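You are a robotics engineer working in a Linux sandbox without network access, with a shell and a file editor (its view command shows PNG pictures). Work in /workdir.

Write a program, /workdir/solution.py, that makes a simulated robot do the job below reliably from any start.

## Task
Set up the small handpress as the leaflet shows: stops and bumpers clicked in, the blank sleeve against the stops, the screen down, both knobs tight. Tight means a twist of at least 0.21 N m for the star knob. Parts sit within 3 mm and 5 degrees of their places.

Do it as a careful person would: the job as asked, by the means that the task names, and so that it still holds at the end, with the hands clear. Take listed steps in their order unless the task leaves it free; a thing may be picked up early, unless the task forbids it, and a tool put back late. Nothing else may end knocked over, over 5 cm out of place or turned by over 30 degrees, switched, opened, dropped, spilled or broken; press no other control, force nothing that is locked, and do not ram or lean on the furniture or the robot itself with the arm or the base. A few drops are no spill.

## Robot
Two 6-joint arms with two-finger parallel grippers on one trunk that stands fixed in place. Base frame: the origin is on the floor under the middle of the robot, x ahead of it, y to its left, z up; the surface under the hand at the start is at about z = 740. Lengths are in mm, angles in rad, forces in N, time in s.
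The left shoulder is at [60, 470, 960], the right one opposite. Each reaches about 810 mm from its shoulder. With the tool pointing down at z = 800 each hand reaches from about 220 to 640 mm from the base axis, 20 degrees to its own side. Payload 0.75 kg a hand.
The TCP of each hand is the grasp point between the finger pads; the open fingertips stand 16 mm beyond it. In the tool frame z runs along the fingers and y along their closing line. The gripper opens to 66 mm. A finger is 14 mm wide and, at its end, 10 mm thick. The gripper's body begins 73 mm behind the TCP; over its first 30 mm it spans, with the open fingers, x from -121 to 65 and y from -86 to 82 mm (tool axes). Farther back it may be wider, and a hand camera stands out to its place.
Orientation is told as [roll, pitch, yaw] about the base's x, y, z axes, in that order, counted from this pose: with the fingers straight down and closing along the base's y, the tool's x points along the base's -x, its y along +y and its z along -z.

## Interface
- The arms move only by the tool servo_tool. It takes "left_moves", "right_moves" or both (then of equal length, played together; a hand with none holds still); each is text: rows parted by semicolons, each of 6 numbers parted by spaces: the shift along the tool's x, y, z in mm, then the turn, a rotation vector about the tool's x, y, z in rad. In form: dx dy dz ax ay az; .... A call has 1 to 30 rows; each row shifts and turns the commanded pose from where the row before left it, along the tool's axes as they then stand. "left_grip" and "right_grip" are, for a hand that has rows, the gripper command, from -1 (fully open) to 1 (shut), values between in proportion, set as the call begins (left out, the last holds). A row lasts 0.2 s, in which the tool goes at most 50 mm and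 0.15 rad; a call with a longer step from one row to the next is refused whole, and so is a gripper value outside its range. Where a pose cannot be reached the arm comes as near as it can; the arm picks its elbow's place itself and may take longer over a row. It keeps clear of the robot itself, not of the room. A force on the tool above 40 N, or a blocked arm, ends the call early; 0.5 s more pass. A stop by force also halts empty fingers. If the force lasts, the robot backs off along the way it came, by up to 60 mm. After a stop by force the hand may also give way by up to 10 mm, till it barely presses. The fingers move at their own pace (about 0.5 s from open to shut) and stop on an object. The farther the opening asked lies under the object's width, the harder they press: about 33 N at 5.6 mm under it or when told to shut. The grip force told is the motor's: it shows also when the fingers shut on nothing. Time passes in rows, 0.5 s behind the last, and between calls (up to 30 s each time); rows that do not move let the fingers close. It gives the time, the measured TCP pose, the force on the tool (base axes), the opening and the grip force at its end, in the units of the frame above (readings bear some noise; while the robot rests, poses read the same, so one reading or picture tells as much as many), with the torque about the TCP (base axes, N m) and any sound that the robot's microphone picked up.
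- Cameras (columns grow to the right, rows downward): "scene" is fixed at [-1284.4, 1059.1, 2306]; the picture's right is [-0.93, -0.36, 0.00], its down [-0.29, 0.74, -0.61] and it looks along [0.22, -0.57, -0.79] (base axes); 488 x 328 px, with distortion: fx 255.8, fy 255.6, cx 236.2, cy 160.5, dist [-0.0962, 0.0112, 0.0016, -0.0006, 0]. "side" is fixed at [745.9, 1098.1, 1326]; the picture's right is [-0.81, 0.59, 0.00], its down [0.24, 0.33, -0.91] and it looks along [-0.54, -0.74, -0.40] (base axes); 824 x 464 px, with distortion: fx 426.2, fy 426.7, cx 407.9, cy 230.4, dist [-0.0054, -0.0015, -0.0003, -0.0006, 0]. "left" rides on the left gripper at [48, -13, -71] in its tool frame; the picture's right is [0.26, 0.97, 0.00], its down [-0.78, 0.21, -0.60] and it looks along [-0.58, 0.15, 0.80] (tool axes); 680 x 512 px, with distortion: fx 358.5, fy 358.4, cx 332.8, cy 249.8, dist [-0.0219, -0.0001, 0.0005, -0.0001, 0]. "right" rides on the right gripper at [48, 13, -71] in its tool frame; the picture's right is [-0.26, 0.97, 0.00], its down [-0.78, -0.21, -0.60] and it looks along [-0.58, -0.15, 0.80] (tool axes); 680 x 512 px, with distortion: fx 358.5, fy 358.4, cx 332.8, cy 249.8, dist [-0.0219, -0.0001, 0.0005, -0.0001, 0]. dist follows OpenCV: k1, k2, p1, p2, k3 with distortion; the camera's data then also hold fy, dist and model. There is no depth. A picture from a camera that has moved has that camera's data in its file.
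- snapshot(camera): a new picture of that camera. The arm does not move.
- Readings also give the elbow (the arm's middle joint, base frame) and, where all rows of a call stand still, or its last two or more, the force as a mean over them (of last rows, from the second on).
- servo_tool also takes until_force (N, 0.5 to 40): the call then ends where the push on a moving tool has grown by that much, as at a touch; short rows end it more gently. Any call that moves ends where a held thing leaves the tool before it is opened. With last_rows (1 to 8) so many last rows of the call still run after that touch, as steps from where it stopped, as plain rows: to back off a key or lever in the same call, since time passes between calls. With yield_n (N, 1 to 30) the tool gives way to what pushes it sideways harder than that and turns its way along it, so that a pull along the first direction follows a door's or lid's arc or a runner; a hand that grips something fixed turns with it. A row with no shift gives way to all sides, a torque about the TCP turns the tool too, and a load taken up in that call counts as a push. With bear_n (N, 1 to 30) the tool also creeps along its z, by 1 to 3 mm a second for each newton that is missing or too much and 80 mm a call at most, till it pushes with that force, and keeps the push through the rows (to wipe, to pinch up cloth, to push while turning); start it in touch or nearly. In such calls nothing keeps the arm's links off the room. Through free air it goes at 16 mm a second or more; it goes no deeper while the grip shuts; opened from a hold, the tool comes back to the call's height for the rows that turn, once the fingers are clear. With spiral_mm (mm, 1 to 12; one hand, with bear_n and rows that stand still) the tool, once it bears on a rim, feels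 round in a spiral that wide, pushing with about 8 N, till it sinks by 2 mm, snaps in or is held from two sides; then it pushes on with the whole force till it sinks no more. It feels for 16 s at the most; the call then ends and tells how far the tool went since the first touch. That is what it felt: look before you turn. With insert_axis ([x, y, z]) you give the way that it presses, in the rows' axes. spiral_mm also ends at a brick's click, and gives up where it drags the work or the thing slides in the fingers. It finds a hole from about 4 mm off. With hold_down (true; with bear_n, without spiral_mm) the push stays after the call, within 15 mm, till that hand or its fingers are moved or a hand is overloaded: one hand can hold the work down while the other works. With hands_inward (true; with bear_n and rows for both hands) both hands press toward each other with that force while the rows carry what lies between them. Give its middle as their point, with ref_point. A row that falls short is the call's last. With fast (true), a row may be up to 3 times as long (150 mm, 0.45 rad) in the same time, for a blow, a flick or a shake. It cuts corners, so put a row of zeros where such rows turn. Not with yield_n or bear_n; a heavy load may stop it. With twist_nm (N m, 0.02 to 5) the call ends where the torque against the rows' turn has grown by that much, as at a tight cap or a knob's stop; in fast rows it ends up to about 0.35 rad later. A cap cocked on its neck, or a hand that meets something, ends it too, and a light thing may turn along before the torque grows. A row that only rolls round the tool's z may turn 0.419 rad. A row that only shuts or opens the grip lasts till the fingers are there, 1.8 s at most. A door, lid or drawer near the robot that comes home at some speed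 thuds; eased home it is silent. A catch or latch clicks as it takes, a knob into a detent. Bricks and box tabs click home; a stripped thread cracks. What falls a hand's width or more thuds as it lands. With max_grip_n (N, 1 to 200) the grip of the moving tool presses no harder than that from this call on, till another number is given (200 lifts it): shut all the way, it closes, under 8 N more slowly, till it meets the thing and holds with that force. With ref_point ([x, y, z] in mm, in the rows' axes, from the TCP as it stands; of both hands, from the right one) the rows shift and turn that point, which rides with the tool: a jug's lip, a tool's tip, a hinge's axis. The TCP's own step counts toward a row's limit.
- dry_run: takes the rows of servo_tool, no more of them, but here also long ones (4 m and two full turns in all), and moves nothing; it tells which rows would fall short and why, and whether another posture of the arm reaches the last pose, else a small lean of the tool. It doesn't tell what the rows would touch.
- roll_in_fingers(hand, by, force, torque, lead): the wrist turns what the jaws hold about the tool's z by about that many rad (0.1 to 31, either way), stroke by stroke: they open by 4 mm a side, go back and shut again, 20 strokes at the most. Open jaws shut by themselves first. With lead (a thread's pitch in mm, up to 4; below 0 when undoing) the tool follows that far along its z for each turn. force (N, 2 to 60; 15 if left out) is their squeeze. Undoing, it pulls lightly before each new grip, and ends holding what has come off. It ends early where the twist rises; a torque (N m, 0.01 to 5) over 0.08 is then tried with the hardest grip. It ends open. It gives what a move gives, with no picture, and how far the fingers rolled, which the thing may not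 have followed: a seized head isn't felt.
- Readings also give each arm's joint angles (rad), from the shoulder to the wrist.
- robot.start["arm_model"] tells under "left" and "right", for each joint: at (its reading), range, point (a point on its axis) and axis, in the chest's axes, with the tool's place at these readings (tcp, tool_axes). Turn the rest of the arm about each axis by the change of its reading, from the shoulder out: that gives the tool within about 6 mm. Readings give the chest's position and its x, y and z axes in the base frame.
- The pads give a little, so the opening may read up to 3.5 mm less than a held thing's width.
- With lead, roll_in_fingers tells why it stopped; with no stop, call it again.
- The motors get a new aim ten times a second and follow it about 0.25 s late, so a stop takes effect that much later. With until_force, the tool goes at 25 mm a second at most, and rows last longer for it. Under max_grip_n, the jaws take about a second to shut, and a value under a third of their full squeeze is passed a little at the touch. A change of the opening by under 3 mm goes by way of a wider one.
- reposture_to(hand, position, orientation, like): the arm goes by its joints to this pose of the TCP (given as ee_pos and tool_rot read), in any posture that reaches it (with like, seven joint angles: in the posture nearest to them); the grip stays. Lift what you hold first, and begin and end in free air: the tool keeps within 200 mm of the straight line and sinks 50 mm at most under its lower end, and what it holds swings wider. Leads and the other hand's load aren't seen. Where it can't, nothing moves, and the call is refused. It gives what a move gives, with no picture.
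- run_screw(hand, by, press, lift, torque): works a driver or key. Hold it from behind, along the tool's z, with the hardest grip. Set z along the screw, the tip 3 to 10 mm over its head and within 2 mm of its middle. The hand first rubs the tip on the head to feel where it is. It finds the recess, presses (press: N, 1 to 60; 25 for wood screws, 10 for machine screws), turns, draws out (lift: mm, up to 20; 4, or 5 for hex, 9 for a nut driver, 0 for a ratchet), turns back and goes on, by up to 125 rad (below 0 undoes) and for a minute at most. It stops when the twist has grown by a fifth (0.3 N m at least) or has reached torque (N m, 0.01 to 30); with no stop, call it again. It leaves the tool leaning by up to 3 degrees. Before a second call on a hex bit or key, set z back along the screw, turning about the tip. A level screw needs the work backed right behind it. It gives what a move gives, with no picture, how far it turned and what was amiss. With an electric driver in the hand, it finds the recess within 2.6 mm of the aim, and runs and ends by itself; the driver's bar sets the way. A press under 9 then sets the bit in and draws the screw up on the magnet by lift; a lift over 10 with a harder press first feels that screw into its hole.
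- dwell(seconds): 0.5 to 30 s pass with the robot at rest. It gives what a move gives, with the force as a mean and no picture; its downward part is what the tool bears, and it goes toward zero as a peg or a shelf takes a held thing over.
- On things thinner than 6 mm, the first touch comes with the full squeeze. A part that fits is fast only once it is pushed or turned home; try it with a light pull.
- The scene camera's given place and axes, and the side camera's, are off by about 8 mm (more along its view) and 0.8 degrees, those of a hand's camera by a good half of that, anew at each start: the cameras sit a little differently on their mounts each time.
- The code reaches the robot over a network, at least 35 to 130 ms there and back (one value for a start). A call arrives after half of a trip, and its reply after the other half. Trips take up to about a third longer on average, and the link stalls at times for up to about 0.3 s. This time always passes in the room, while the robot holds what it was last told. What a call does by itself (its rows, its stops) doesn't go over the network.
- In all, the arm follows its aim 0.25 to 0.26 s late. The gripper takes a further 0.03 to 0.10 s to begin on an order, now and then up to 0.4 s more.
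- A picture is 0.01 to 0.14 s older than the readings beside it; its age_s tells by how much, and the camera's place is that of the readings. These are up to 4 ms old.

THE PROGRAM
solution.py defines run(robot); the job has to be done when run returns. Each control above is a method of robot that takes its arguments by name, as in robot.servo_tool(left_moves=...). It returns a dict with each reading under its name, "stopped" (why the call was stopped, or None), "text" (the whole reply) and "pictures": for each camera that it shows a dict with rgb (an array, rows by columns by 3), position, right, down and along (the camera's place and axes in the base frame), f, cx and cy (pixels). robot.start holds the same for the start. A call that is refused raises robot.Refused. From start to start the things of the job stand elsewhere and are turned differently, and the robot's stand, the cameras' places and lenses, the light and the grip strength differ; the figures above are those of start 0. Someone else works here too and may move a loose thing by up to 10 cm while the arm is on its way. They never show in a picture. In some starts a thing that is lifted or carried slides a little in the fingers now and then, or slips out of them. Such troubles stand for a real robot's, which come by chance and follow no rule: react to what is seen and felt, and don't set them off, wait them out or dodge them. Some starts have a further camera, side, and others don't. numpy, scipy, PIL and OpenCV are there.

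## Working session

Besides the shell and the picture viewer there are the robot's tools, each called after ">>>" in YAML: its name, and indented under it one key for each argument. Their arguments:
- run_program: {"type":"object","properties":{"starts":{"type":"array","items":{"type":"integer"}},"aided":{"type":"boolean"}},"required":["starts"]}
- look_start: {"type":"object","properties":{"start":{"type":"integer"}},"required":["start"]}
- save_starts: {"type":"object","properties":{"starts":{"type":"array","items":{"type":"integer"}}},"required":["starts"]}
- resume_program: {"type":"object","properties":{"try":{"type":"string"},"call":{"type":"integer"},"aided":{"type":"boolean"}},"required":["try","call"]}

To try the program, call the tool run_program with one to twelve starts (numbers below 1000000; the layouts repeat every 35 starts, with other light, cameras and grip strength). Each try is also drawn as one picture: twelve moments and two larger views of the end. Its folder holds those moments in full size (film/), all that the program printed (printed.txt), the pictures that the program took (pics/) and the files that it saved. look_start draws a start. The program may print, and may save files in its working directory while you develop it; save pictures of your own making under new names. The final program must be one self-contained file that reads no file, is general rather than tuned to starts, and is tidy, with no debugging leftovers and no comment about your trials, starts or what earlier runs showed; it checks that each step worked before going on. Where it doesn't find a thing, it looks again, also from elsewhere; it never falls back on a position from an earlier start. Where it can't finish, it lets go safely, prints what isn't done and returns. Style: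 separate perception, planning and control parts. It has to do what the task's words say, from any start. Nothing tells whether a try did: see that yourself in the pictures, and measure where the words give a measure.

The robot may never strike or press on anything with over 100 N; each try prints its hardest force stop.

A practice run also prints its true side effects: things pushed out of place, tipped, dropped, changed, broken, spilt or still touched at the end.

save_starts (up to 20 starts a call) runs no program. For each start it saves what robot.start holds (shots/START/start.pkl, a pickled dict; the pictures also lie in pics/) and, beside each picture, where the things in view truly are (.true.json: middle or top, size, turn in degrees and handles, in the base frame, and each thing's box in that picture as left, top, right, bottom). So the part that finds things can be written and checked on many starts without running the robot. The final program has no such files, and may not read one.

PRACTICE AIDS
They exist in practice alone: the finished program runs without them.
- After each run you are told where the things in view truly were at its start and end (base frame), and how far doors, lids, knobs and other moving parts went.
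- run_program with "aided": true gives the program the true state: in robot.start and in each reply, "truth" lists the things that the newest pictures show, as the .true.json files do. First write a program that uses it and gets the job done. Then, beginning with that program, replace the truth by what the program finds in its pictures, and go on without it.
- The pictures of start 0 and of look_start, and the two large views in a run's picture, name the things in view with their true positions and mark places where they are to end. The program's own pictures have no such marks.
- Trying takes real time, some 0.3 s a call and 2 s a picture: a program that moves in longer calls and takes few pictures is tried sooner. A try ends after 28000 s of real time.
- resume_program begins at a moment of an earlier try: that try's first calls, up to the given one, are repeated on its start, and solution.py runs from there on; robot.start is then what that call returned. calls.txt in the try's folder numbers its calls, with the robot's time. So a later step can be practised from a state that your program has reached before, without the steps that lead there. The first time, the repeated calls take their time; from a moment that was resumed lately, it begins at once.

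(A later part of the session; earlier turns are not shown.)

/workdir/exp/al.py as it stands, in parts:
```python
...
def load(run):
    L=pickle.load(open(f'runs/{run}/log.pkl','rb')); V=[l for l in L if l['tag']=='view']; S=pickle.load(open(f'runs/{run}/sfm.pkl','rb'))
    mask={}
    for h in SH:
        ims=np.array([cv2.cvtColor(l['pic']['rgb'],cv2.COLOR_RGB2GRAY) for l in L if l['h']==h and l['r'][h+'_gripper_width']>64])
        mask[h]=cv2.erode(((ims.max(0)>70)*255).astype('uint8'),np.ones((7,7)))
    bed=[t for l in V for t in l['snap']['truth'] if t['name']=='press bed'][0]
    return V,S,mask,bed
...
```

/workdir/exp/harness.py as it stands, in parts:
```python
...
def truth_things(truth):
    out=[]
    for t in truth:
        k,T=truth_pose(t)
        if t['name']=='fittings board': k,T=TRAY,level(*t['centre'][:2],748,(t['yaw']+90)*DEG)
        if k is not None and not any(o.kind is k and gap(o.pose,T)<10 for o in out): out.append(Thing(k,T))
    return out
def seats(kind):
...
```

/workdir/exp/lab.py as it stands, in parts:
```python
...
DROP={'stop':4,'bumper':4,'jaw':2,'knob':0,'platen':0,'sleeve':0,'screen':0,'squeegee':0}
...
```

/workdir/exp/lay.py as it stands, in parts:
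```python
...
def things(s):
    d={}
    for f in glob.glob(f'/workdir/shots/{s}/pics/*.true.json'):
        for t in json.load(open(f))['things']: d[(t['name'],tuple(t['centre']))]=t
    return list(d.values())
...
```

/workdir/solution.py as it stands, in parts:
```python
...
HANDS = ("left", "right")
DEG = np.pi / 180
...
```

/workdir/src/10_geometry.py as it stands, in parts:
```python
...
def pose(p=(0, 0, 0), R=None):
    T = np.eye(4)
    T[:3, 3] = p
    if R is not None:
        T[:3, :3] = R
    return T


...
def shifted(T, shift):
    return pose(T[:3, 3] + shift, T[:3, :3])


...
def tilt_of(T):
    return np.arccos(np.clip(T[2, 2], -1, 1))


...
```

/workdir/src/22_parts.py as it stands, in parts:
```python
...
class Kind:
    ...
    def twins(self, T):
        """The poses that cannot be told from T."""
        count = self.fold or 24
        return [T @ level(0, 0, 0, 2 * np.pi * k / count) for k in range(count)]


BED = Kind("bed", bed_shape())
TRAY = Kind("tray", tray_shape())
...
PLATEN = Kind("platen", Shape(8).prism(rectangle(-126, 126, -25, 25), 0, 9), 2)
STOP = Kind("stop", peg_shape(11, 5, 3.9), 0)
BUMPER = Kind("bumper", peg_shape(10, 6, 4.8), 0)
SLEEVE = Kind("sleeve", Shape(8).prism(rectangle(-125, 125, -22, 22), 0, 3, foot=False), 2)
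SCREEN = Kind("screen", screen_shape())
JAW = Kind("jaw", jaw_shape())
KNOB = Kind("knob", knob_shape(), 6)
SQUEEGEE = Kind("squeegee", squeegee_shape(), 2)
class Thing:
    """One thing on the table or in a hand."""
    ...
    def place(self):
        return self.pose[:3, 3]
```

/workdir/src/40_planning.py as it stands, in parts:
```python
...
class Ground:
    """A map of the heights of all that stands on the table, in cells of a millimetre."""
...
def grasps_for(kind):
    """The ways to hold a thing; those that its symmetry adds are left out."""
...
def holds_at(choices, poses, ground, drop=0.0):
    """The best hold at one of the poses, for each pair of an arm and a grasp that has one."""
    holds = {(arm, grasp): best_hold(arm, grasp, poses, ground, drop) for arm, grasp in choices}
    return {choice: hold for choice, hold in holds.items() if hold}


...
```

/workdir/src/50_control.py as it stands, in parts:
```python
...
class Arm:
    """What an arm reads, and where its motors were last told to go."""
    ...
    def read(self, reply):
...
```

```bash
cd /workdir; cat src/40_planning.py src/50_control.py src/52_moves.py
```

```text
# ----------------------------------------------------------------------------
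# Planning: room for the hands, and grasps
# ----------------------------------------------------------------------------

def skin(solid, step):
    """Points along the lines between the corners of a solid."""
    points = np.concatenate([np.linspace(a, b, int(np.linalg.norm(b - a) / step) + 2)
                             for a, b in itertools.combinations(solid.corners, 2)])
    points = points[solid.distance(points) > -0.1]
    return points[np.unique(np.round(points / (0.7 * step)), axis=0, return_index=True)[1]]


FINGER_SKIN = np.concatenate([FINGER[0].corners, skin(FINGER[0], 3), skin(FINGER[1], 8), skin(FINGER[2], 14)])
BODY_SKIN = np.concatenate([skin(solid, 18) for solid in BODY])


def hand_points(*openings):
    """Points on a hand, in the tool's frame, with the fingers at each of the openings."""
    return np.concatenate([BODY_SKIN] + [(FINGER_SKIN + Y * opening / 2) * [1, side, 1]
                                         for opening in openings for side in (1, -1)])


class Ground:
    """A map of the heights of all that stands on the table, in cells of a millimetre."""

    CORNER, SIZE = np.array([120, -800]), (780, 1600)
    MARGINS = (0, 1, 3, 6, 12)

    def __init__(self, things):
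        heights = np.full(self.SIZE, TABLE, np.float32)
        for thing in things:
            for solid in thing.shape.solids:
                corners = carry(thing.pose, solid.corners)[:, :2] - self.CORNER
                low = np.clip(np.floor(corners.min(0)).astype(int), 0, self.SIZE)
                high = np.clip(np.ceil(corners.max(0)).astype(int) + 1, 0, self.SIZE)
                window = heights[low[0]:high[0], low[1]:high[1]]
                normals = solid.normals @ thing.pose[:3, :3].T
                cells = np.moveaxis(np.indices(window.shape), 0, -1) + low + self.CORNER
                left = solid.limits + normals @ thing.place - cells @ normals[:, :2].T
                up = normals[:, 2] > -1e-6
                top = (left[..., up] / np.maximum(normals[up, 2], 1e-6)).min(-1)
                bottom = (left[..., ~up] / normals[~up, 2]).max(-1)
                window[...] = np.where(top >= bottom, np.maximum(window, top), window)
        self.maps = [cv2.dilate(heights, np.ones((2 * m + 1, 2 * m + 1), np.uint8)) for m in self.MARGINS]

    def heights(self, points, margin=0):
        cells = np.clip(np.round(points[..., :2] - self.CORNER).astype(int), 0, np.subtract(self.SIZE, 1))
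        return self.maps[self.MARGINS.index(margin)][cells[..., 0], cells[..., 1]]

    def headroom(self, points, margin=0):
        """How high the points stay over everything within a margin around them."""
        return (points[..., 2] - self.heights(points, margin)).min()


PAD = np.array([[2.7 + u * (5 + 0.33 * up), 0, 17.1 + 0.5 * u - up]
                for up in np.arange(0, 24, 0.5) for u in np.linspace(-1, 1, 11)])


class Grasp:
    """A pose of the tool in a thing's frame, with the width between the pads there."""

    def __init__(self, spot, heading, tilt, width, tip, cost=0.0, below=False):
        """The pads close on a spot, across the heading; their tips reach down to z = tip.

        From below, the hand comes from the thing's underside and tip is the height that they reach up to.
        """
        axes = tool_axes(heading, tilt)
        flip = rot(X * np.pi) if below else np.eye(3)
        spot, tip = flip @ np.asarray(spot, float), -tip if below else tip
        pad = PAD @ axes.T
        lift = tip - pad[:, 2].min()
        touch = pad[pad[:, 2] + lift < max(2 * spot[2] - tip, tip + 3)].mean(0)
        self.tool = pose(R=flip) @ pose(np.r_[spot[:2] - touch[:2], lift], axes)
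        self.width, self.tilt = width, tilt
        self.cost = cost + 0.6 * tilt ** 2

    def points(self, spare):
        return hand_points(self.width, min(self.width + 2 * spare, FULL_OPENING))


def grasps_for(kind):
    """The ways to hold a thing; those that its symmetry adds are left out."""
    tilts = np.arange(-35, 56, 5) * DEG
    half, quarter = np.pi, np.pi / 2
    if kind is PLATEN:
        return [Grasp((0, 0, 5), 0, tilt, 50, 2) for tilt in tilts]
    if kind is SLEEVE:
        return [Grasp((0, 0, 1), 0, tilt, 44, -2.5 - abs(tilt)) for tilt in tilts]
    if kind in (STOP, BUMPER):
        return [Grasp((0, 0, 1.5), 0, tilt, 22 if kind is STOP else 20, tip, cost)
                for tilt in tilts for tip, cost in ((-2, 0), (0, 0.7))]
    if kind is SCREEN:
        return [Grasp((0, y, 12), heading, tilt, 22, 4) for y in (-69, 69) for heading in (0, half) for tilt in tilts]
    if kind is JAW:
        return ([Grasp((x, 0, 4.5), heading, tilt, 42, 1.2, abs(x - 3) / 15)
                 for x in (-5, 3, 11) for heading in (0, half) for tilt in tilts]
                + [Grasp((3.1, 0, 4.5), heading, tilt, 36.3, 1.5, 0.3)
                   for heading in (quarter, -quarter) for tilt in tilts])
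    if kind is KNOB:
        return [Grasp((0, 0, 17), 0, tilt, 29.5, 10) for tilt in tilts]
    return [Grasp((x, 0, 62), 0, tilt, 18, 52, abs(x) / 40) for x in (-25, 0, 25) for tilt in tilts]


def strain(arm, tools):
    """How awkward poses are for an arm; infinite where it cannot reach them or rise from them."""
    q, allowed = arm.reach(tools)
    allowed = allowed & arm.reach(pose(20 * Z) @ tools)[1]
    q = np.moveaxis(q, -1, 0)
    cost = (0.2 / (q[2] - 0.33)) ** 2 + (0.25 / q[4]) ** 2 + (q[3] / 1.8) ** 4 + (q[5] / 2.8) ** 4
    return np.where(allowed, cost, np.inf)


def crowding(ground, T, points, drop=0.0):
    """How tight a pose is for a hand, raised by up to drop to clear the ground. Returns the cost and the rise."""
    points = carry(T, points)
    rise = max(0.7 - ground.headroom(points), 0.0)
    if rise > drop:
        return np.inf, 0.0
    points = points + rise * Z
    room = ground.headroom(points[:len(BODY_SKIN)], 6)
    if room < 3:
        return np.inf, 0.0
    near = sum(price for margin, price in ((1, 2.0), (3, 0.7), (6, 0.2)) if ground.headroom(points, margin) < 0)
    return near + 4 / room + 0.1 * rise, rise


class Hold:
    """An arm at a thing in a given pose: the grasp, the room around the pads, and the cost."""

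    def __init__(self, arm, grasp, T, spare, rise, cost):
        self.arm, self.grasp, self.pose, self.spare, self.rise, self.cost = arm, grasp, T, spare, rise, cost

    @property
    def tool(self):
        return self.pose @ self.grasp.tool

    @property
    def opening(self):
        return min(self.grasp.width + 2 * self.spare, FULL_OPENING)


def best_hold(arm, grasp, poses, ground, drop=0.0):
    """The easiest of the poses at which an arm can take or leave a thing with a grasp; None if there is none."""
    costs, best = strain(arm, np.array(poses) @ grasp.tool), None
    for k in np.argsort(costs):
        for spare, price in ((7, 0), (4, 0.5), (2.5, 1.5)):
            if costs[k] + price >= (best.cost if best else np.inf):
                break
            tight, rise = crowding(ground, poses[k] @ grasp.tool, grasp.points(spare), drop)
            if costs[k] + price + tight < (best.cost if best else np.inf):
                best = Hold(arm, grasp, poses[k], spare, rise, costs[k] + price + tight)
    return best


def holds_at(choices, poses, ground, drop=0.0):
    """The best hold at one of the poses, for each pair of an arm and a grasp that has one."""
    holds = {(arm, grasp): best_hold(arm, grasp, poses, ground, drop) for arm, grasp in choices}
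    return {choice: hold for choice, hold in holds.items() if hold}


def cheapest_leg(takes, leaves, weight=1.0):
    """The cost and the two holds of the best way to take and leave a thing with one grasp."""
    legs = [(take.cost + weight * leaves[choice].cost + take.grasp.cost, take, leaves[choice])
            for choice, take in takes.items() if choice in leaves]
    return min(legs, key=lambda leg: leg[0], default=(np.inf, None, None))


def plan_route(takes, leaves, stages, ground, detour):
    """The first leg of the best way from the takes to the leaves, straight or by way of a stage.

    Each stage is a list of poses that look alike. Returns the leg's two holds and whether it ends at a stage.
    """
    best = (*cheapest_leg(takes, leaves, 1.5), False)
    least = min((hold.cost for hold in takes.values()), default=np.inf) + 1.5 * min(
        (hold.cost for hold in leaves.values()), default=np.inf)
    for stage in stages:
        if least + detour >= best[0]:
            break
        onward = cheapest_leg(holds_at(leaves, stage, ground), leaves, 1.5)[0]
        if onward + detour < best[0]:
            cost, take, leave = cheapest_leg(takes, holds_at(takes, stage, ground, 1.0))
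            if cost + onward + detour < best[0]:
                best = (cost + onward + detour, take, leave, True)
    return best
# ----------------------------------------------------------------------------
# Control: the arms
# ----------------------------------------------------------------------------

class Arm:
    """What an arm reads, and where its motors were last told to go."""

    JERK = np.array([1.6, 1.8, 2.4, 2.4, 2.4, 2.4]) * 1e-3   # scatter of where a joint comes to rest

    def __init__(self, name, start):
        self.name = name
        self.side = 1 if name == "left" else -1
        self.chain = Chain(start["arm_model"][name], np.array(start["chest position"]))
        self.read(start)
        self.eye = Eye(self.chain, start["pictures"][name], self.q)
        self.told_mount = self.eye.mount
        self.aim = self.q.copy()
        self.play = np.array([1.2, 14, 7.5, 4, 4, 4]) * 1e-3    # lag of a joint behind its aim, from friction
        self.sag = np.array([0, -9, 4, 0, -5, 0]) * 1e-3        # aim less angle, in the middle of the play
        self.lean = np.zeros(6)     # the side of the play on which each joint is
        self.held, self.grasp = None, None

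    def refined(self, q, told):
        """The joint readings, made finer by a reading of the tool's pose."""
        weight = np.array([10, 10, 10, 2000, 2000, 2000.0])
        rows = self.chain.jacobian(q, told[:3, 3]) * weight[:, None]
        miss = twist_between(self.chain.forward(q), told) * weight
        return q + np.linalg.solve(rows.T @ rows + np.eye(6) * 2e5, rows.T @ miss)

    def read(self, reply):
        axes = Rotation.from_euler("xyz", reply[self.name + "_tool_rot"]).as_matrix() @ DOWN
        q = np.array(reply[self.name + "_joint angles"])[Chain.JOINTS]
        self.q = self.refined(q, pose(reply[self.name + "_ee_pos"], axes))
        self.opening = reply[self.name + "_gripper_width"]
        self.squeeze = reply[self.name + "_finger_force"]
        self.force = np.array(reply.get(self.name + "_mean force", reply[self.name + "_wrist_force"]))
        self.torque = np.array(reply[self.name + "_ft_torque"])

    @property
    def tool(self):
        return self.eye.tool(self.q)

    def reach(self, T, margin=0.0):
        """The joint readings at which the tool truly has a pose, and whether they are allowed."""
        q = self.chain.solve(T) - self.eye.offsets
        low = np.maximum(self.chain.low + 0.05, [-4, -4, 0.42, -4, 0.15, -4]) + margin
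        return q, np.all((q > low) & (q < self.chain.high - 0.05 - margin), -1)

    def solve(self, T, margin=0.0):
        q, allowed = self.reach(T, margin)
        return q if allowed else None

    def aims(self, path):
        """Aims that lead the joints along a path in spite of their friction."""
        aims, before = [], self.q
        for q in path:
            self.lean = np.where(np.abs(q - before) > 3e-4, np.sign(q - before), self.lean)
            aims.append(q + self.sag + self.lean * self.play)
            before = q
        return aims

    def trim(self, T, point, lever):
        """The joint steps that bring a point of the tool nearest to where it is at pose T.

        Joints move in little jerks, so those with a long lever are spared for small errors.
        Also returns the size of the error, turns counted at the given lever.
        """
        here, weight = carry(self.tool, point), np.array([1, 1, 1, lever, lever, lever])
        miss = np.r_[carry(T, point) - here, twist_between(self.tool, T)[3:]] * weight
        rows = self.chain.jacobian(self.q + self.eye.offsets, here) * weight[:, None]
        best = (miss @ miss, np.zeros(6))
        for used in np.array(list(itertools.product((False, True), repeat=6))[1:]):
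            step = np.zeros(6)
            step[used] = np.linalg.lstsq(rows[:, used], miss, rcond=None)[0]
            cost = np.sum((rows @ step - miss) ** 2) + 0.7 * np.sum((rows * used * self.JERK) ** 2) + 300 * step @ step
            best = min(best, (cost, step), key=lambda choice: choice[0])
        return best[1], np.linalg.norm(miss)

    def learn(self, before):
        """After a move through free air: where does the play lie now?"""
        lag = self.aim - self.q
        surprise = ((self.q - before) * self.lean > 0.002) * (lag - self.lean * self.play - self.sag)
        self.play = np.clip(self.play + 0.12 * self.lean * np.clip(surprise, -0.008, 0.008), 0, 0.03)
        self.sag = np.clip(self.sag + 0.3 * surprise, lag - self.play - 0.007, lag + self.play + 0.007)


class Rig:
    """Both arms, and the calls that move them."""

    ROW_SHIFT, ROW_TURN, ROWS = 48.0, 0.145, 30

    def __init__(self, robot):
        self.robot = robot
        self.left, self.right = self.arms = [Arm(name, robot.start) for name in HANDS]
        self.sounds = []

    def other(self, arm):
        return self.right if arm is self.left else self.left

    def take_in(self, reply):
        for arm in self.arms:
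            arm.read(reply)
            if arm.held:
                arm.held.pose = arm.tool @ arm.grasp
        self.reply = reply
        return reply["stopped"]

    def send(self, aims, openings=None, **options):
        """Play joint aims, one list for each arm that moves. Returns why it stopped early, if it did."""
        arms = list(aims)
        steps = [[arm.aim for arm in arms]]
        for goals in zip(*aims.values()):
            starts = steps[-1]
            twists = np.array([twist_between(arm.chain.forward(a), arm.chain.forward(b))
                               for arm, a, b in zip(arms, starts, goals)])
            count = int(max(np.linalg.norm(twists[:, :3], axis=1).max() / self.ROW_SHIFT,
                            np.linalg.norm(twists[:, 3:], axis=1).max() / self.ROW_TURN) * 1.02) + 1
            steps += [[a + (b - a) * (i + 1) / count for a, b in zip(starts, goals)] for i in range(count)]
        for first in range(0, len(steps) - 1, self.ROWS):
            chunk, call = steps[first:first + self.ROWS + 1], dict(options)
            for k, arm in enumerate(arms):
                poses = [arm.chain.forward(step[k]) for step in chunk]
                rows = [inverse(a) @ b for a, b in zip(poses, poses[1:])]
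                call[arm.name + "_moves"] = ";".join(
                    " ".join(f"{x:.6f}" for x in (*row[:3, 3], *rotvec(row))) for row in rows)
                arm.aim = chunk[-1][k]
                if openings and arm in openings:
                    call[arm.name + "_grip"] = float(np.clip(1 - 2 * openings[arm] / FULL_OPENING, -1, 1))
            stopped = self.take_in(self.robot.servo_tool(**call))
            if stopped:
                for arm in arms:
                    arm.aim = arm.q.copy()
                return stopped
        return None

    def follow(self, paths, openings=None, rest=0, **options):
        """Move through free air along paths of joint readings."""
        length = max(map(len, paths.values())) + rest
        before = {arm: arm.q for arm in paths}
        aims = {arm: arm.aims(list(path) + [path[-1]] * (length - len(path))) for arm, path in paths.items()}
        stopped = self.send(aims, openings, **options)
        if not stopped:
            for arm in paths:
                arm.learn(before[arm])
        return stopped

    def settle(self, arm, T, point=FINGERTIP, tolerance=0.6, lever=50.0, tries=5):
        """Correct the tool's pose till a point of it is where it belongs. Returns the error left."""
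        for attempt in range(tries + 1):
            step, error = arm.trim(T, point, lever)
            if error < tolerance or attempt == tries or not step.any():
                return error
            before, arm.lean = arm.q, np.sign(step)
            self.send({arm: [arm.q + step + arm.sag + arm.lean * arm.play]})
            arm.learn(before)

    def sweep(self, arm, goal, pace=1.0, start=None):
        """A straight path of the joints, in as few rows as the pace allows."""
        start = arm.q if start is None else start
        poses = [arm.chain.forward(q) for q in np.linspace(start, goal, 7)]
        twists = np.array([twist_between(a, b) for a, b in zip(poses, poses[1:])])
        rows = 6 * max(np.linalg.norm(twists[:, :3], axis=1).max() / self.ROW_SHIFT,
                       np.linalg.norm(twists[:, 3:], axis=1).max() / self.ROW_TURN)
        return list(np.linspace(start, goal, int(1.08 * rows / pace) + 2)[1:])

    def look(self, arm):
        picture = self.robot.snapshot(camera=arm.name)["pictures"][arm.name]
        q = arm.refined(arm.q, camera_pose(picture) @ inverse(arm.told_mount))
        return View(arm.eye, picture, q, arm.opening)


# ----------------------------------------------------------------------------
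# Control: moving about among the things
# ----------------------------------------------------------------------------

PARKED = np.array([0.0, -0.25, 2.05, 0.0, 1.35, 0.0])


def blend(A, B, share):
    return nudged(A, share * twist_between(A, B))


class Mover:
    """Moves the hands among the things on the table."""

    def __init__(self, rig, things):
        self.rig, self.things = rig, things

    def ground(self, *without):
        held = [arm.held for arm in self.rig.arms]
        return Ground([thing for thing in self.things if thing not in without and thing not in held])

    @staticmethod
    def joints(arm, T):
        q = arm.solve(T, -0.1)
        if q is None:
            raise Failure(f"a pose is out of the {arm.name} arm's reach")
        return q

    @staticmethod
    def above(arm, T, height):
        """Joints for a pose over T, drawn in toward the shoulder where the reach asks for that."""
        inward = unit((arm.chain.shoulder - T[:3, 3]) * [1, 1, 0])
        for back in (0, 5, 10, 20, 40, -20, -50):
            q = arm.solve(shifted(T, height * Z + back * inward), -0.1)
            if q is not None:
                return q
        raise Failure(f"the {arm.name} arm cannot rise from a pose")

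    def straight(self, arm, A, B, step):
        twist = twist_between(A, B)
        count = int(max(np.linalg.norm(twist[:3]), 250 * np.linalg.norm(twist[3:])) / step) + 1
        return [self.joints(arm, blend(A, B, (i + 1) / count)) for i in range(count)]

    def run(self, arm, path, opening=None, rest=0):
        stopped = self.rig.follow({arm: path}, None if opening is None else {arm: opening}, rest)
        if stopped:
            raise Failure(f"the {arm.name} arm was {stopped}")

    def line(self, arm, T, step=12.0, opening=None, rest=0):
        """Go straight to a pose through free air; step is the way per row."""
        self.run(arm, self.straight(arm, arm.tool, T, step), opening, rest)

    def travel(self, arm, goal, opening=None, rest=0):
        """Go to a pose: up, across and down, as high as the things on the way ask."""
        ground, start = self.ground(), arm.tool
        points = hand_points(arm.opening if opening is None else opening)[::2]
        if arm.held:
            points = np.r_[points, carry(arm.grasp, arm.held.shape.edges[:, 0])]
        pace = 0.6 if arm.held else 1.0
        for height in np.arange(min(start[2, 3], goal[2, 3]), 1150, 20):
            rise, fall = ([self.above(arm, T, h) for h in np.linspace(0, max(height - T[2, 3], 0), 1 + int(
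                np.ceil(max(height - T[2, 3], 0) / (36 * pace))))] for T in (start, goal))
            across = self.rig.sweep(arm, fall[-1], pace, rise[-1])
            checked = [rise[-1], *across]
            checked += [(a + b) / 2 for a, b in zip(checked, across)]
            if all(ground.headroom(carry(arm.eye.tool(q), points), 12) > 18 for q in checked):
                return self.run(arm, rise[1:] + across + fall[-2::-1], opening, rest)
        raise Failure(f"the {arm.name} arm finds no free way")

    def park(self, arm):
        if np.abs(arm.q - PARKED).max() > 0.2:
            self.travel(arm, arm.eye.tool(PARKED))

    def push(self, arm, poses, **options):
        """Aim at poses that may lie beyond a contact; the soft joints turn the excess into a force."""
        aims = [self.joints(arm, T) + arm.sag for T in poses]
        return self.rig.send({arm: aims}, **options)

    def grip(self, arm, opening, force=200):
        self.rig.send({arm: [arm.aim]}, {arm: opening}, max_grip_n=force)
```

```bash
cd /workdir; cat exp/harness.py exp/lab.py exp/dev.py exp/lay.py exp/pl1.py exp/t10.py exp/t9.py exp/t8.py
```

```text
import pickle, sys, types, time, traceback
np.set_printoptions(precision=2,suppress=True,linewidth=200)
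class _P(pickle.Pickler):
    def persistent_id(s,o):
        if isinstance(o,_Proxy): return 'robot'
        if isinstance(o,type) and globals().get(o.__name__) is o and o.__module__==Failure.__module__: return 'g:'+o.__name__
        if isinstance(o,Kind): return 'g:'+[k for k,v in globals().items() if v is o and k.isupper()][0]
    def reducer_override(s,o):
        if type(o).__module__==Failure.__module__ and not isinstance(o,(type,types.FunctionType,BaseException,tuple)):
            return (object.__new__,(type(o),),o.__dict__)
        return NotImplemented
class _U(pickle.Unpickler):
    robot=None
    def persistent_load(s,k): return s.robot if k=='robot' else globals()[k[2:]]
def dump(o,f):
    with open(f,'wb') as h: _P(h).dump(o)
def undump(f,robot=None):
    with open(f,'rb') as h: u=_U(h); u.robot=robot; return u.load()
class _Proxy:
    def __init__(s,robot): s._r=robot; s.n=0; s.start=robot.start; s.Refused=robot.Refused; s.truth={}; s.t=0; s.note(robot.start)
    def note(s,r):
        s.t=r.get('t',s.t)
        if r.get('truth'):
            s.last=r['truth']
            for t in r['truth']: s.truth[(t['name'],tuple(t['centre']))]=t
    def __getattr__(s,k):
        def f(**a):
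            s.n+=1; r=getattr(s._r,k)(**a); s.note(r); return r
        return f
_LOG=[None]
def log(*a):
    if _LOG[0] is None: _LOG[0]=open('log.txt','w')
    print(*a,file=_LOG[0],flush=True)
SURVEY = [(0.68, 0.3, 1.39, 0.41, 1.45, 0.61), (0.68, 0.35, 1.57, 0.39, 0.89, 1.43),
          (-0.05, 0.51, 1.22, 0.62, 1.43, 1.24), (-0.33, 0.66, 0.98, 0.58, 1.94, 0.81),
          (0.14, 0.52, 1.08, 0.33, 1.93, 0.36), (-0.38, 0.34, 1.42, 0.09, 1.87, -0.72),
          (0.22, 0.11, 1.76, -0.51, 1.48, -1.45), (0.8, 0.25, 1.65, -0.63, 0.85, -1.57),
          (0.68, 0.6, 0.99, -0.58, 1.71, -0.51), (0.35, -0.1, 1.95, -0.3, 1.35, 0.2)]
def survey(rig):
    views=[]
    for q in np.array(SURVEY):
        rig.follow({arm: rig.sweep(arm, q) for arm in rig.arms}, rest=2)
        views += [rig.look(arm) for arm in rig.arms]
    return views
def truth_pose(t):
    c=np.array(t['centre']); R=rot(Z*t.get('yaw',0)*DEG); n=t['name']
    if n=='press bed': return BED,level(c[0],c[1],770,(t['yaw']+90)*DEG)
    if n=='glass platen': return PLATEN,level(c[0],c[1],c[2]-4.2,(t['yaw']+90)*DEG)
    if n=='sleeve screen': return SCREEN,level(c[0],c[1],c[2]-10,(t['yaw']+90)*DEG)
    if n=='screen board': return BOARD,level(c[0],c[1],748,(t['yaw']+90)*DEG)
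    if n=='blank sleeve': return SLEEVE,level(c[0],c[1],c[2]-1.2,t['yaw']*DEG)
    if n=='small squeegee': return SQUEEGEE,level(c[0],c[1],c[2]-36.3,t['yaw']*DEG)
    if n=='star knob': return KNOB,level(c[0],c[1],c[2]-11.2,t['yaw']*DEG)
    if n=='clamp jaw': return JAW,pose(c,R@rot(Z*90*DEG)@rot(-Y*t['tilt']*DEG))@pose((-3.2,0,0))
    if n in('register stop','screen bumper'): return (STOP if n[0]=='r' else BUMPER),pose(c,R@rot(X*t['tilt']*DEG))@pose((0,0,1.9 if n[0]=='r' else 1))
    return None,None

def truth_things(truth):
    out=[]
    for t in truth:
        k,T=truth_pose(t)
        if t['name']=='fittings board': k,T=TRAY,level(*t['centre'][:2],748,(t['yaw']+90)*DEG)
        if k is not None and not any(o.kind is k and gap(o.pose,T)<10 for o in out): out.append(Thing(k,T))
    return out
def seats(kind):
    if kind is PLATEN: return [level(*RECESS,-9)]
    if kind is STOP: return [level(*h,0) for h in STOP_HOLES]
    if kind is BUMPER: return [level(*h,0) for h in BUMPER_HOLES]
    if kind is SLEEVE: return [level(-10.5,25.5,0)]
    if kind is SCREEN: return [level(-5,25,6)]
    if kind is JAW: return [level(*h,26) for h in STUDS]
    if kind is KNOB: return [level(*h,39) for h in STUDS]
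    return [level(*SLOT,0)]
class Lab:
    def __init__(s,robot):
        s.robot=robot; rig=s.rig=Rig(robot); views=survey(rig); dump((views,list(robot.truth.values())),'survey.pkl')
        for arm in rig.arms: arm.eye.seat([v for v in views if v.eye is arm.eye])
        B=Bundle(views,755); B.adjust([20,12,8,5,3,2,1,.7,.5,.5]); log('cal',len(B.spots),B.error)
        s.things=truth_things(robot.truth.values()); s.m=Mover(rig,s.things); s.bed=s.one(BED); T0=s.bed.pose
        s.bed.pose=fit_shape(BED.shape,T0,views,[6,6,6,.02,.02,.03],reaches=(12,8,6,4,2,2)); s.W=s.bed.pose@inverse(T0)
        if not s.all(TRAY): s.things.append(Thing(TRAY,s.one(SLEEVE).pose@pose((0,98,-10))))
        for t in s.things:
            if t is not s.bed: t.pose=s.W@t.pose
        for t in s.things:
            if t is not s.bed: s.refit(t,views,[2,2,1,.01,.01,.02],(5,3,2))
        s.n=0
    def all(s,k): return [t for t in s.things if t.kind is k]
    def one(s,k): return s.all(k)[0]
    def others(s,t): return [(o.shape,o.pose) for o in s.things if o is not t and o.kind not in(TRAY,BOARD) and gap(o.pose,t.pose)<300 or o.kind is TRAY and o is not t and gap(o.pose,t.pose)<250]
    def refit(s,t,views,slack,reaches=(10,6,4,2,2),tag=''):
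        T=fit_shape(t.shape,t.pose,views,slack,s.others(t),reaches); log(' fit',tag,t.kind.name,twist_between(t.pose,T)*[1,1,1,57,57,57],'%.2f %d'%agreement(t.shape,T,views,s.others(t))); t.pose=T
    def ck(s,name): dump(s,name+'.pkl'); log('CHECKPOINT',name,s.robot.n,s.robot.t); s.calls=s.robot.n
    def look(s,arm,name=None):
        v=s.rig.look(arm)
        if name:
            im=cv2.resize(v.rgb[:,:,::-1],None,fx=1.5,fy=1.5,interpolation=cv2.INTER_CUBIC)
            for t in s.things:
                if np.linalg.norm(t.place-v.origin)<450:
                    e=Edges(v,t.shape,t.pose,s.others(t))
                    if len(e.index):
                        for p,w in zip(e.pixels*1.5+.25,e.support()): cv2.circle(im,(int(round(p[0]*16)),int(round(p[1]*16))),14,(0,255,0) if w>.4 else (255,0,255),-1,cv2.LINE_AA,4)
            s.n+=1; cv2.imwrite('o%02d_%s.png'%(s.n,name),im[::-1,::-1])
        return v
    def true(s,name):
        return [(t['centre'],t.get('yaw'),t.get('tilt')) for t in s.robot.last if name in t['name']]
    def rel(s,T): T=inverse(s.bed.pose)@T; return np.r_[T[:3,3],rotvec(T)/DEG]
    def view_pose(s,arm,p,dist,elev,az=0):
        hd=np.arctan2(*(p-arm.chain.shoulder)[1::-1])+az*DEG
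        for d in range(dist,600,15):
            T=pose(p,tool_axes(hd,(54-elev)*DEG)); T=shifted(T,-(T@arm.eye.mount)[:3,2]*(d-87))
            if arm.solve(T) is not None: return T
    def observe(s,arm,p,dist=260,elev=40,az=0): s.m.travel(arm,s.view_pose(arm,p,dist,elev,az),66,rest=1)
    def pull(s,dist=45):
        bed,m=s.bed,s.m; sg=np.sign(bed.pose[0,0]); start=bed.pose; p=carry(bed.pose,[-10-14*sg,-9,-5])
        arm=min(s.rig.arms,key=lambda a:np.linalg.norm(a.chain.shoulder-p)); m.park(s.rig.other(arm)); hd=np.arctan2(*(p-arm.chain.shoulder)[1::-1])
        T=min((pose(p,tool_axes(hd,t*DEG))@pose(-FINGERTIP) for t in range(0,45,5)),key=lambda T:strain(arm,T)+tilt_of(T@pose(R=DOWN))**2)
        m.travel(arm,shifted(T,20*Z),0); s.rig.settle(arm,shifted(T,20*Z),tolerance=2); m.line(arm,T); off=np.zeros(3)
        for k in range(14):
            d=carry(arm.tool,FINGERTIP)-p; log(' pull',d,off,arm.force)
            if -d[0]>dist-1: break
            off+=np.array([-min(12,dist+d[0]+2),-1.3*d[1],-.5*d[2]]); m.push(arm,[shifted(T,off)]*2)
        d=carry(arm.tool,FINGERTIP)-p; bed.pose=shifted(start,[d[0]+3,0,0]); m.push(arm,[shifted(arm.tool,[4,0,0])]*2); m.line(arm,shifted(arm.tool,30*Z))
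        V=[]
        for q,az in (([-60,0,0],-20),([60,25,0],15)):
            s.observe(arm,carry(bed.pose,q),230,60,az); V.append(s.look(arm))
        s.refit(bed,V,[8,8,.5,.002,.002,.08],(24,16,10,6,4,2,2)); log(s.true('bed'))
    def pick(s,t,hold,force=200,name=None):
        arm,m=hold.arm,s.m; m.park(s.rig.other(arm)); V=[]; S=inverse(t.pose)@hold.tool
        m.travel(arm,arm.eye.tool(m.above(arm,hold.tool,75)),66,rest=1); V.append(s.look(arm))
        m.line(arm,arm.eye.tool(m.above(arm,hold.tool,25)),20,rest=1); V.append(s.look(arm))
        s.refit(t,V,[3,3,1.5,.02,.02,.03 if t.kind.fold else .001]); T=t.pose@S
        m.line(arm,shifted(T,10*Z),opening=hold.opening); e1=s.rig.settle(arm,shifted(T,10*Z),tolerance=1.5,tries=2)
        m.line(arm,T,6); e=s.rig.settle(arm,T,tolerance=1.0,tries=3); m.grip(arm,0,force)
        arm.held,arm.grasp=t,inverse(arm.tool)@t.pose; G=arm.grasp.copy(); G[1,3]=inverse(S)[1,3]; G=turned(G,np.cross(G[:3,:3]@S[:3,1],Y),FINGERTIP); arm.grasp=G
        log('picked',t.kind.name,arm.name,'tilt',hold.grasp.tilt/DEG,'err %.1f %.1f'%(e1,e),'open',arm.opening,arm.squeeze,twist_between(arm.tool,T)[:3])
        m.line(arm,arm.eye.tool(m.above(arm,arm.tool,30)),8,rest=1); s.inhand(arm,name)
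    def inhand(s,arm,name=None,slack=(2,.3,2,.03,.05,.02)):
        t=arm.held; v=s.rig.look(arm); v.pose=arm.eye.mount
        G=fit_shape(t.shape,arm.grasp,[v],slack,reaches=(10,6,4,2,2)); log(' inhand',twist_between(arm.grasp,G)*[1,1,1,57,57,57],'%.2f %d'%agreement(t.shape,G,[v]),'open',arm.opening); arm.grasp=G; t.pose=arm.tool@G
        if name: s.look(arm,name)
    def release(s,arm,opening,rise=35):
        s.m.grip(arm,opening); arm.held=None; s.m.line(arm,arm.eye.tool(s.m.above(arm,arm.tool,rise)),10)
def resume(robot):
    robot=_Proxy(robot); L=undump(CK[0],robot); robot.n=int(CK[1]); return L
def press(L,arm,poses,**o):
    return L.rig.send({arm: arm.aims([L.m.joints(arm,T) for T in poses])},**o)
def rep(L,arm,tag):
    log(tag,L.rel(arm.held.pose if arm.held else arm.tool@pose(FINGERTIP)),'F',arm.force,'open',arm.opening,'t %.0f'%L.robot.t,L.rig.reply['stopped'] or '',L.rig.reply.get('sounds') or L.rig.reply.get('sound') or '')
def resync(L,arm):
    q=arm.q+arm.sag; T=arm.chain.forward(q)
    L.rig.take_in(L.robot.reposture_to(hand=arm.name,position=T[:3,3].tolist(),orientation=Rotation.from_matrix(T[:3,:3]@DOWN).as_euler('xyz').tolist(),like=np.insert(arm.q,2,0).tolist())); arm.aim=q
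def extra(L): return [l for l in L.rig.reply['text'].split('\n') if not l.startswith(('right','chest','left','t:'))]
def spiral(L,arm,n,mm,axis=-Z):
    L.rig.take_in(L.robot.servo_tool(**{arm.name+'_moves':'0 0 0 0 0 0;0 0 0 0 0 0'},bear_n=n,spiral_mm=mm,insert_axis=(axis@arm.tool[:3,:3]).tolist())); rep(L,arm,'spiral'); log(extra(L))
KP=np.array([100,350,350,25,60,20.])*1000
def bear(L,arm,poses,force,point,**o):
    path=[L.m.joints(arm,T) for T in poses]
    load=arm.chain.jacobian(path[-1]+arm.eye.offsets,carry(poses[-1],point))[:3].T@force/KP
    return L.rig.send({arm:[a+load for a in arm.aims(path)]},**o)
def swirl(T,radii,per=10,phase=0):
    return [shifted(T,r*np.array([np.cos(a),np.sin(a),0])) for r,a in zip(radii,phase+np.arange(len(radii))*2*np.pi/per)]
def rub(L,arm,poses,force,drag,point,**o):
    path=[L.m.joints(arm,T) for T in poses]; J=arm.chain.jacobian(path[-1]+arm.eye.offsets,carry(poses[-1],point))[:3]
    P=np.array([carry(T,point) for T in poses]); way=unit(np.gradient(P,axis=0)); way[-2:]=0
    return L.rig.send({arm:[a+J.T@(force+drag*w)/KP for a,w in zip(arm.aims(path),way)]},**o)
def seek(L,arm,T,pt,depth,force=3,rounds=6,rng=np.random.default_rng(1)):
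    """T: pose of the held thing at first touch; pt: point in its frame"""
    tip=carry(arm.grasp,pt); T0=T@inverse(arm.grasp); where=lambda: (carry(arm.tool,tip)-carry(T0,tip))@L.bed.pose[:3,:3]
    L.m.line(arm,shifted(T0,6*Z)); e=L.rig.settle(arm,shifted(T0,4*Z),tip,tolerance=.8,lever=40,tries=4); log('  hover',where(),'%.1f'%e)
    bear(L,arm,[shifted(T0,z*Z) for z in (2,0,-2)],-.6*force*Z,tip); log('  down',where(),arm.force)
    for n in range(rounds):
        z=where()[2]
        if z<-depth: return True
        c=np.zeros(3) if n<2 else 2*np.array([np.cos(n*2.1),np.sin(n*2.1),0])
        bear(L,arm,swirl(shifted(T0,c+(z-1)*Z),np.r_[np.linspace(.5,3,26),1.5,1,.5,0],phase=rng.uniform(0,7)),-force*Z,tip); s='  swirl %s %s'%(where(),arm.force)
        bear(L,arm,[shifted(arm.tool,-d*Z) for d in (1.5,3)],-.5*force*Z,tip); log(s,'push',where(),arm.force,extra(L))
    return where()[2]<-depth
def both(L,arm,name,slack=(2,2,2,.03,.03,.02)):
    t=arm.held; V=[L.look(arm),L.look(L.rig.other(arm))]
    L.refit(t,V,slack,(6,4,2,2),name); arm.grasp=inverse(arm.tool)@t.pose; L.look(arm,name); L.look(L.rig.other(arm),name); return V
def stage_poses(kind):
    q=np.pi/2
    if kind in (PLATEN,SLEEVE): return [level(-60,-90,12)]
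    if kind in (STOP,BUMPER): return [level(x,y,STEM) for x,y in ((-100,-35),(-55,-35),(40,-40),(-150,-80),(-120,95),(60,-90))]
    scr=seats(SCREEN)[0]
    if kind is KNOB: return [scr@level(x,y,20,a) for x,y in ((-149,0),(-149,-60),(-149,60),(144,0)) for a in (0,q/3)]+[level(x,-88,0,a) for x in (-150,50) for a in (0,q/3)]
    if kind is JAW: return [scr@level(x,y,20,a)@pose((-14,0,0)) for x,y,a in ((-138,0,0),(-160,0,2*q),(-100,58,-q),(-100,80,q),(-100,-58,q),(-100,-80,-q),(60,58,-q),(60,-58,q))]
    return []
DROP={'stop':4,'bumper':4,'jaw':2,'knob':0,'platen':0,'sleeve':0,'screen':0,'squeegee':0}
def route(arms,bed,t,goals,ground,detour=2.0):
    ch=list(itertools.product(arms,grasps_for(t.kind)))
    return plan_route(holds_at(ch,t.kind.twins(t.pose),ground),holds_at(ch,goals,ground,DROP[t.kind.name]),[t.kind.twins(bed@S) for S in stage_poses(t.kind)],ground,detour)
def set_down(L,hold):
    arm=hold.arm; t=arm.held; G=lambda z: shifted(hold.pose,z*Z)@inverse(arm.grasp); tip=arm.grasp[:3,3]
    L.m.travel(arm,G(14)); e=L.rig.settle(arm,G(6),tip,tolerance=1,tries=3); bear(L,arm,[G(3),G(0),G(-2)],-1.5*Z,tip); log('  set',twist_between(hold.pose,t.pose)*[1,1,1,57,57,57],arm.force)
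    L.release(arm,hold.opening); t.pose=level(*t.place[:2],hold.pose[2,3],yaw_of(t.pose))
def fetch(L,t,goals):
    for n in range(3):
        c,take,leave,staged=route(L.rig.arms,L.bed.pose,t,goals,L.m.ground(t),2+4*n); log('route',t.kind.name,'%.1f'%c,take.arm.name,staged,'tilt',take.grasp.tilt/DEG,take.grasp.width,L.rel(leave.pose))
        L.pick(t,take,name='held')
        if not staged: return leave
        set_down(L,leave)
import sys,pickle,glob
import numpy as np
for _f in sorted(glob.glob('/workdir/src/*.py'))+['/workdir/exp/harness.py','/workdir/exp/lab.py']: exec(compile(open(_f).read(),_f,'exec'))
exec(open('/workdir/exp/dev.py').read())
import json
def things(s):
    d={}
    for f in glob.glob(f'/workdir/shots/{s}/pics/*.true.json'):
        for t in json.load(open(f))['things']: d[(t['name'],tuple(t['centre']))]=t
    return list(d.values())
if __name__=='__main__':
  for s in range(35):
    th=things(s); g=lambda n:[t for t in th if t['name']==n]
    b=g('press bed')[0]; T=level(*b['centre'][:2],770,(b['yaw']+90)*DEG)
    r=lambda p:'%d/%d'%tuple(np.hypot(*(carry(T,p)[:2]-[60,k*470])) for k in (1,-1))
    sc=g('sleeve screen')[0]; bo=g('screen board')
    print(s,b['centre'][:2],int(b['yaw']+90),'studs',r([139,73,0]),r([139,-23,0]),'far',r([75,58,0]),'mid',r([-10,25,0]),'slot',r([-60,-90,0]),'scr',[int(x) for x in sc['centre'][:2]],int(sc['yaw']),'pl',[[int(x) for x in t['centre'][:2]] for t in g('glass platen')],'sl',[[int(x) for x in t['centre'][:2]]+[int(t['yaw'])] for t in g('blank sleeve')],'sq',[[int(x) for x in t['centre'][:2]]+[int(t['yaw'])] for t in g('small squeegee')])
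__name__='x'
exec(open('/workdir/exp/lay.py').read())
for s in map(int,sys.argv[1:]):
    th=truth_things(things(s)); st=pickle.load(open(f'/workdir/shots/{s}/start.pkl','rb')); A=[Arm(h,st) for h in HANDS]; t0=time.time()
    bed=[t for t in th if t.kind is BED][0]; bed.pose=shifted(bed.pose,[-46 if bed.place[0]>450 else 0,0,0]); out='%d %s:'%(s,bed.place[:2])
    if not [t for t in th if t.kind is TRAY]: th.append(Thing(TRAY,[t for t in th if t.kind is SLEEVE][0].pose@pose((0,98,-10))))
    for kind in (PLATEN,STOP,BUMPER,SLEEVE,SCREEN,JAW,KNOB,SQUEEGEE):
        out+=' '+kind.name[:3]
        for t,S in zip([t for t in th if t.kind is kind],seats(kind)):
            if kind in(STOP,BUMPER) and tilt_of(t.pose)>2: out+=' flip'
            else:
                c,take,leave,staged=route(A,bed.pose,t,kind.twins(bed.pose@S) if kind is not KNOB else STOP.twins(bed.pose@S),Ground([o for o in th if o is not t]))
                out+=' %s%s%d/%.0f'%(take.arm.name[0],'S' if staged else '',round(take.grasp.tilt/DEG),c) if take else ' NONE'
            t.pose=bed.pose@S
    print(out,'%.0fs'%(time.time()-t0),flush=True)
def run(robot):
    L=resume(robot); rig=L.rig; m=L.m
    for t,S in zip(L.all(JAW),seats(JAW)):
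        _,take,leave=plan_carry(rig.arms,JAW,t.pose,[L.bed.pose@pose((0,0,2.5))@S],m.ground(t)); arm=L.arm=take.arm; o=rig.other(arm); log(take.grasp.tool[:3,3],take.grasp.tilt/DEG,take.grasp.width,tilt_of(t.pose)/DEG)
        L.pick(t,take,name='held'); G=lambda z: shifted(L.bed.pose@S,(z-26)*Z)
        m.travel(arm,G(58)@inverse(arm.grasp),rest=1); L.observe(o,carry(L.bed.pose@S,[0,0,20]),200,30); V=both(L,arm,'over',(1.5,1.5,1.5,.04,.04,.02))
        ok=seek(L,arm,G(41),[0,0,0],4,2); rep(L,arm,'seek'); both(L,arm,'in',(1.5,1.5,1.5,.04,.04,.02))
        for z in (32,27):
            bear(L,arm,swirl(G(z)@inverse(arm.grasp),[1,1,1,1,.5,0],5),-1*Z,FINGERTIP); rep(L,arm,'down%d'%z)
        L.release(arm,take.grasp.width+12); L.look(o,'end'); log(L.true('jaw')); t.pose=L.bed.pose@S
    L.ck('j'); t=L.all(KNOB)[0]; S=seats(KNOB)[1]
    _,take,leave=plan_carry(rig.arms,KNOB,t.pose,[L.bed.pose@S@level(0,0,0,a*DEG) for a in range(0,360,10)],m.ground(t)); arm=L.arm=take.arm; o=rig.other(arm); log(take.grasp.tool[:3,3],take.grasp.tilt/DEG)
    L.pick(t,take,name='held'); L.goal=leave.pose; L.hold=leave
    m.travel(arm,shifted(L.goal,15*Z)@inverse(arm.grasp),rest=1); L.observe(o,carry(L.bed.pose@S,[0,0,5]),200,25); V=both(L,arm,'over',(1.5,1.5,1.5,.04,.04,.02)); L.ck('k')
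def run(robot):
    L=resume(robot); rig=L.rig; m=L.m; t=L.one(SCREEN); S=seats(SCREEN)[0]
    _,take,leave=plan_carry(rig.arms,SCREEN,t.pose,[L.bed.pose@S],m.ground(t)); arm=L.arm=take.arm; o=rig.other(arm); log(take.grasp.tool[:3,3],take.grasp.tilt/DEG)
    L.pick(t,take,name='held'); G=lambda z: shifted(L.bed.pose@S,(z-6)*Z)
    m.travel(arm,G(60)@inverse(arm.grasp),rest=1); L.observe(o,carry(L.bed.pose,[130,25,40]),230,35); V=both(L,arm,'over'); L.refit(L.bed,V,[2,2,1,.002,.002,.005],(4,3,2)); L.ck('s')
    m.line(arm,G(47)@inverse(arm.grasp)); both(L,arm,'near'); ok=seek(L,arm,G(41),[144,0,0],5,1.5); rep(L,arm,'seek'); both(L,arm,'in')
    for z in (30,22,14,6,2):
        bear(L,arm,swirl(G(z)@inverse(arm.grasp),[1,1,1,1,.5,0],5),-1*Z,FINGERTIP); rep(L,arm,'down%d'%z)
    both(L,arm,'down'); L.release(arm,36); L.look(o,'end'); log(L.true('screen')); t.pose=L.bed.pose@S; L.ck('t')
def run(robot):
    L=resume(robot); rig=L.rig; m=L.m; kind=STOP; rng=np.random.default_rng(0); arm=rig.right; S=seats(kind)[1]
    T0=shifted(arm.tool,carry(L.bed.pose@S,[-1.4,1.9,-2.1])-carry(arm.tool@arm.grasp,[0,0,-9]))
    tip=carry(arm.grasp,[0,0,-9]); where=lambda: (carry(arm.tool,tip)-carry(T0,tip))
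    for k in range(20):
        a=rng.uniform(0,7); off=np.array([np.cos(a),np.sin(a),0])*3; H=lambda z: shifted(T0,off+z*Z); t0=L.robot.t
        m.line(arm,H(5)); e=rig.settle(arm,H(4),tip,tolerance=.8,lever=20,tries=1); s='off %s'%(off[:2])
        bear(L,arm,[H(2),H(0),H(-2)],-2*Z,tip); s+=' down %s %.0f'%(where(),arm.force[2])
        if k%3==0:
            spiral(L,arm,8,5); s+=' spiral %s'%where(); resync(L,arm)
        else:
          for n in range(4):
            z=where()[2]
            if z<-2: break
            rub(L,arm,swirl(H(-1),np.r_[np.linspace(1,3.5+n/2,26),2.5,1.5,.5,0],phase=rng.uniform(0,7)),-3*Z,(0,2,4)[k%3],tip); s+='\n      swirl%d %s %.0f'%(k%3,where(),arm.force[2])
            bear(L,arm,[shifted(arm.tool,-d*Z) for d in (1.5,3)],-2*Z,tip); s+=' push %s %.0f'%(where(),arm.force[2])
        log(s,extra(L),'%.0f s'%(L.robot.t-t0))
        m.line(arm,shifted(arm.tool,12*Z),5)
    L.look(arm,'last')
```

View /workdir/start0/pics/000_side.png

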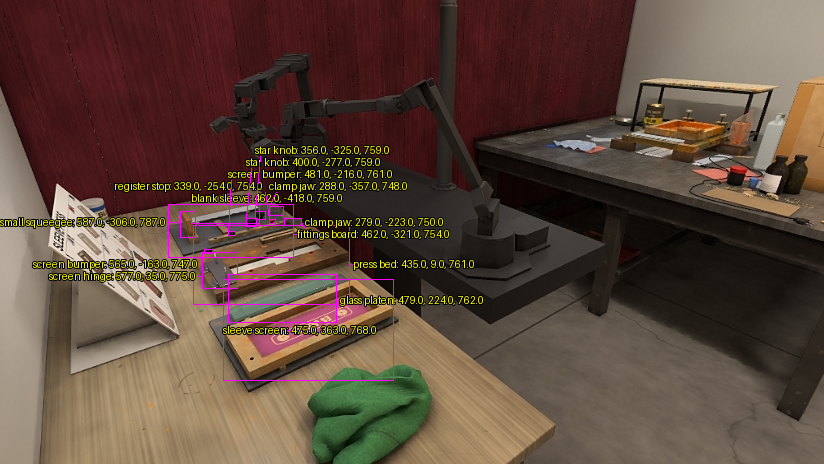

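```bash
cd /workdir; cat > exp/pl2.py <<'E'
__name__='x'
exec(open('/workdir/exp/lay.py').read())
for s in map(int,sys.argv[1:]):
    th=truth_things(things(s)); st=pickle.load(open(f'/workdir/shots/{s}/start.pkl','rb')); A=[Arm(h,st) for h in HANDS]; t0=time.time()
    bed=[t for t in th if t.kind is BED][0]; bed.pose=shifted(bed.pose,[-46 if bed.place[0]>450 else 0,0,0]); out='%d %s:'%(s,bed.place[:2])
    if not [t for t in th if t.kind is TRAY]: th.append(Thing(TRAY,[t for t in th if t.kind is SLEEVE][0].pose@pose((0,98,-10))))
    for kind in (PLATEN,STOP,BUMPER,SLEEVE,SCREEN,JAW,KNOB,SQUEEGEE):
        out+=' '+kind.name[:3]
        for t,S in zip([t for t in th if t.kind is kind],seats(kind)):
            if kind in(STOP,BUMPER) and tilt_of(t.pose)>2: out+=' flip'
            else:
                g=Ground([o for o in th if o is not t]); ch=list(itertools.product(A,grasps_for(kind)))
                tk=holds_at(ch,kind.twins(t.pose),g); lv=holds_at(ch,kind.twins(bed.pose@S) if kind is not KNOB else STOP.twins(bed.pose@S),g,DROP[kind.name])
                out+=' %d/%d'%(len(tk),len(lv))
                if not tk: out+='(%s t%.0f)'%(t.place.round(),tilt_of(t.pose)/DEG)
            t.pose=bed.pose@S
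    print(out,'%.0fs'%(time.time()-t0),flush=True)
E
(python3 exp/pl2.py 0 1 4 12 15 17 21 > /tmp/a.txt &  python3 exp/pl2.py 22 23 26 32 33 18 2 > /tmp/b.txt; wait); cat /tmp/a.txt /tmp/b.txt
```

```text
0 [435.   9.]: pla 15/29 sto 38/46 0/74([ 390. -233.  755.] t48) 44/76 bum 38/74 30/76 sle 12/0 scr 53/67 jaw 136/47 77/9 kno 19/15 19/14 squ 57/84 14s
1 [426. -50.]: pla 19/31 sto flip flip 35/76 bum 38/76 30/76 sle 6/0 scr 48/69 jaw 0/21([ 540. -372.  751.] t14) 92/47 kno 19/16 19/16 squ 57/57 11s
4 [ 426. -100.]: pla 19/17 sto 32/54 32/76 bum 4/76 34/66 sle 10/0 scr 57/72 jaw 110/22 5/66 kno 19/16 19/17 squ 57/57 13s
12 [474. -28.]: pla 19/14 sto 38/62 34/27 34/8 bum 37/16 34/6 sle 9/0 scr 45/44 jaw 0/160([ 649. -239.  743.] t14) 0/232([ 598. -398.  751.] t14) kno 19/32 19/38 squ 39/49 11s
15 [476. -50.]: pla 17/24 sto 38/36 29/76 38/76 bum 0/76([ 526. -221.  748.] t56) 0/72([ 568. -274.  756.] t56) sle 7/0 scr 72/51 jaw 43/0 0/18([ 702. -390.  748.] t0) kno 19/8 19/9 squ 57/57 13s
17 [ 426. -100.]: pla 15/17 sto 36/54 37/76 37/76 bum 34/76 31/66 sle 10/0 scr 72/72 jaw 89/22 0/66([ 684. -364.  743.] t14) kno 19/16 19/17 squ 57/57 16s
21 [476.   0.]: pla 17/24 sto 0/35([305.   2. 748.] t0) 33/71 flip bum 34/72 22/76 sle 13/0 scr 45/51 jaw 97/18 15/0 kno 19/9 19/8 squ 49/63 13s
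22 [426. -50.]: pla 15/31 sto 38/54 33/76 32/76 bum 32/76 0/76([ 566. -285.  758.] t90) sle 6/0 scr 58/68 jaw 125/21 0/47([ 623. -255.  751.] t14) kno 19/16 19/16 squ 57/57 14s
23 [426. 100.]: pla 15/17 sto 0/38([ 320. -111.  755.] t48) 69/56 0/68([ 442. -123.  755.] t48) bum 35/54 25/76 sle 16/0 scr 54/70 jaw 89/81 0/47([ 682. -205.  743.] t14) kno 19/19 19/16 squ 49/114 15s
26 [426.   0.]: pla 15/31 sto 40/50 38/76 34/76 bum 32/76 0/76([ 520. -255.  756.] t56) sle 12/0 scr 51/69 jaw 103/47 2/21 kno 19/16 19/16 squ 57/80 15s
32 [ 426. -100.]: pla 15/17 sto 32/54 34/76 14/76 bum 34/76 33/66 sle 10/0 scr 72/72 jaw 79/22 0/66([ 636. -376.  750.] t19) kno 19/16 19/17 squ 57/57 15s
33 [426. -50.]: pla 18/31 sto 38/54 38/76 34/76 bum 5/76 0/76([ 552. -217.  748.] t56) sle 6/0 scr 45/69 jaw 9/21 43/47 kno 19/16 19/16 squ 57/57 17s
18 [499.   3.]: pla 15/11 sto 38/66 flip 38/3 bum 26/12 6/2 sle 15/0 scr 47/32 jaw 55/196 89/210 kno 19/35 19/38 squ 0/43([ 687. -295.  751.] t0) 9s
2 [476. 100.]: pla 15/17 sto 76/38 50/49 29/62 bum 31/48 14/76 sle 17/0 scr 51/52 jaw 87/55 0/20([ 699. -183.  746.] t28) kno 19/15 19/10 squ 31/112 12s
```

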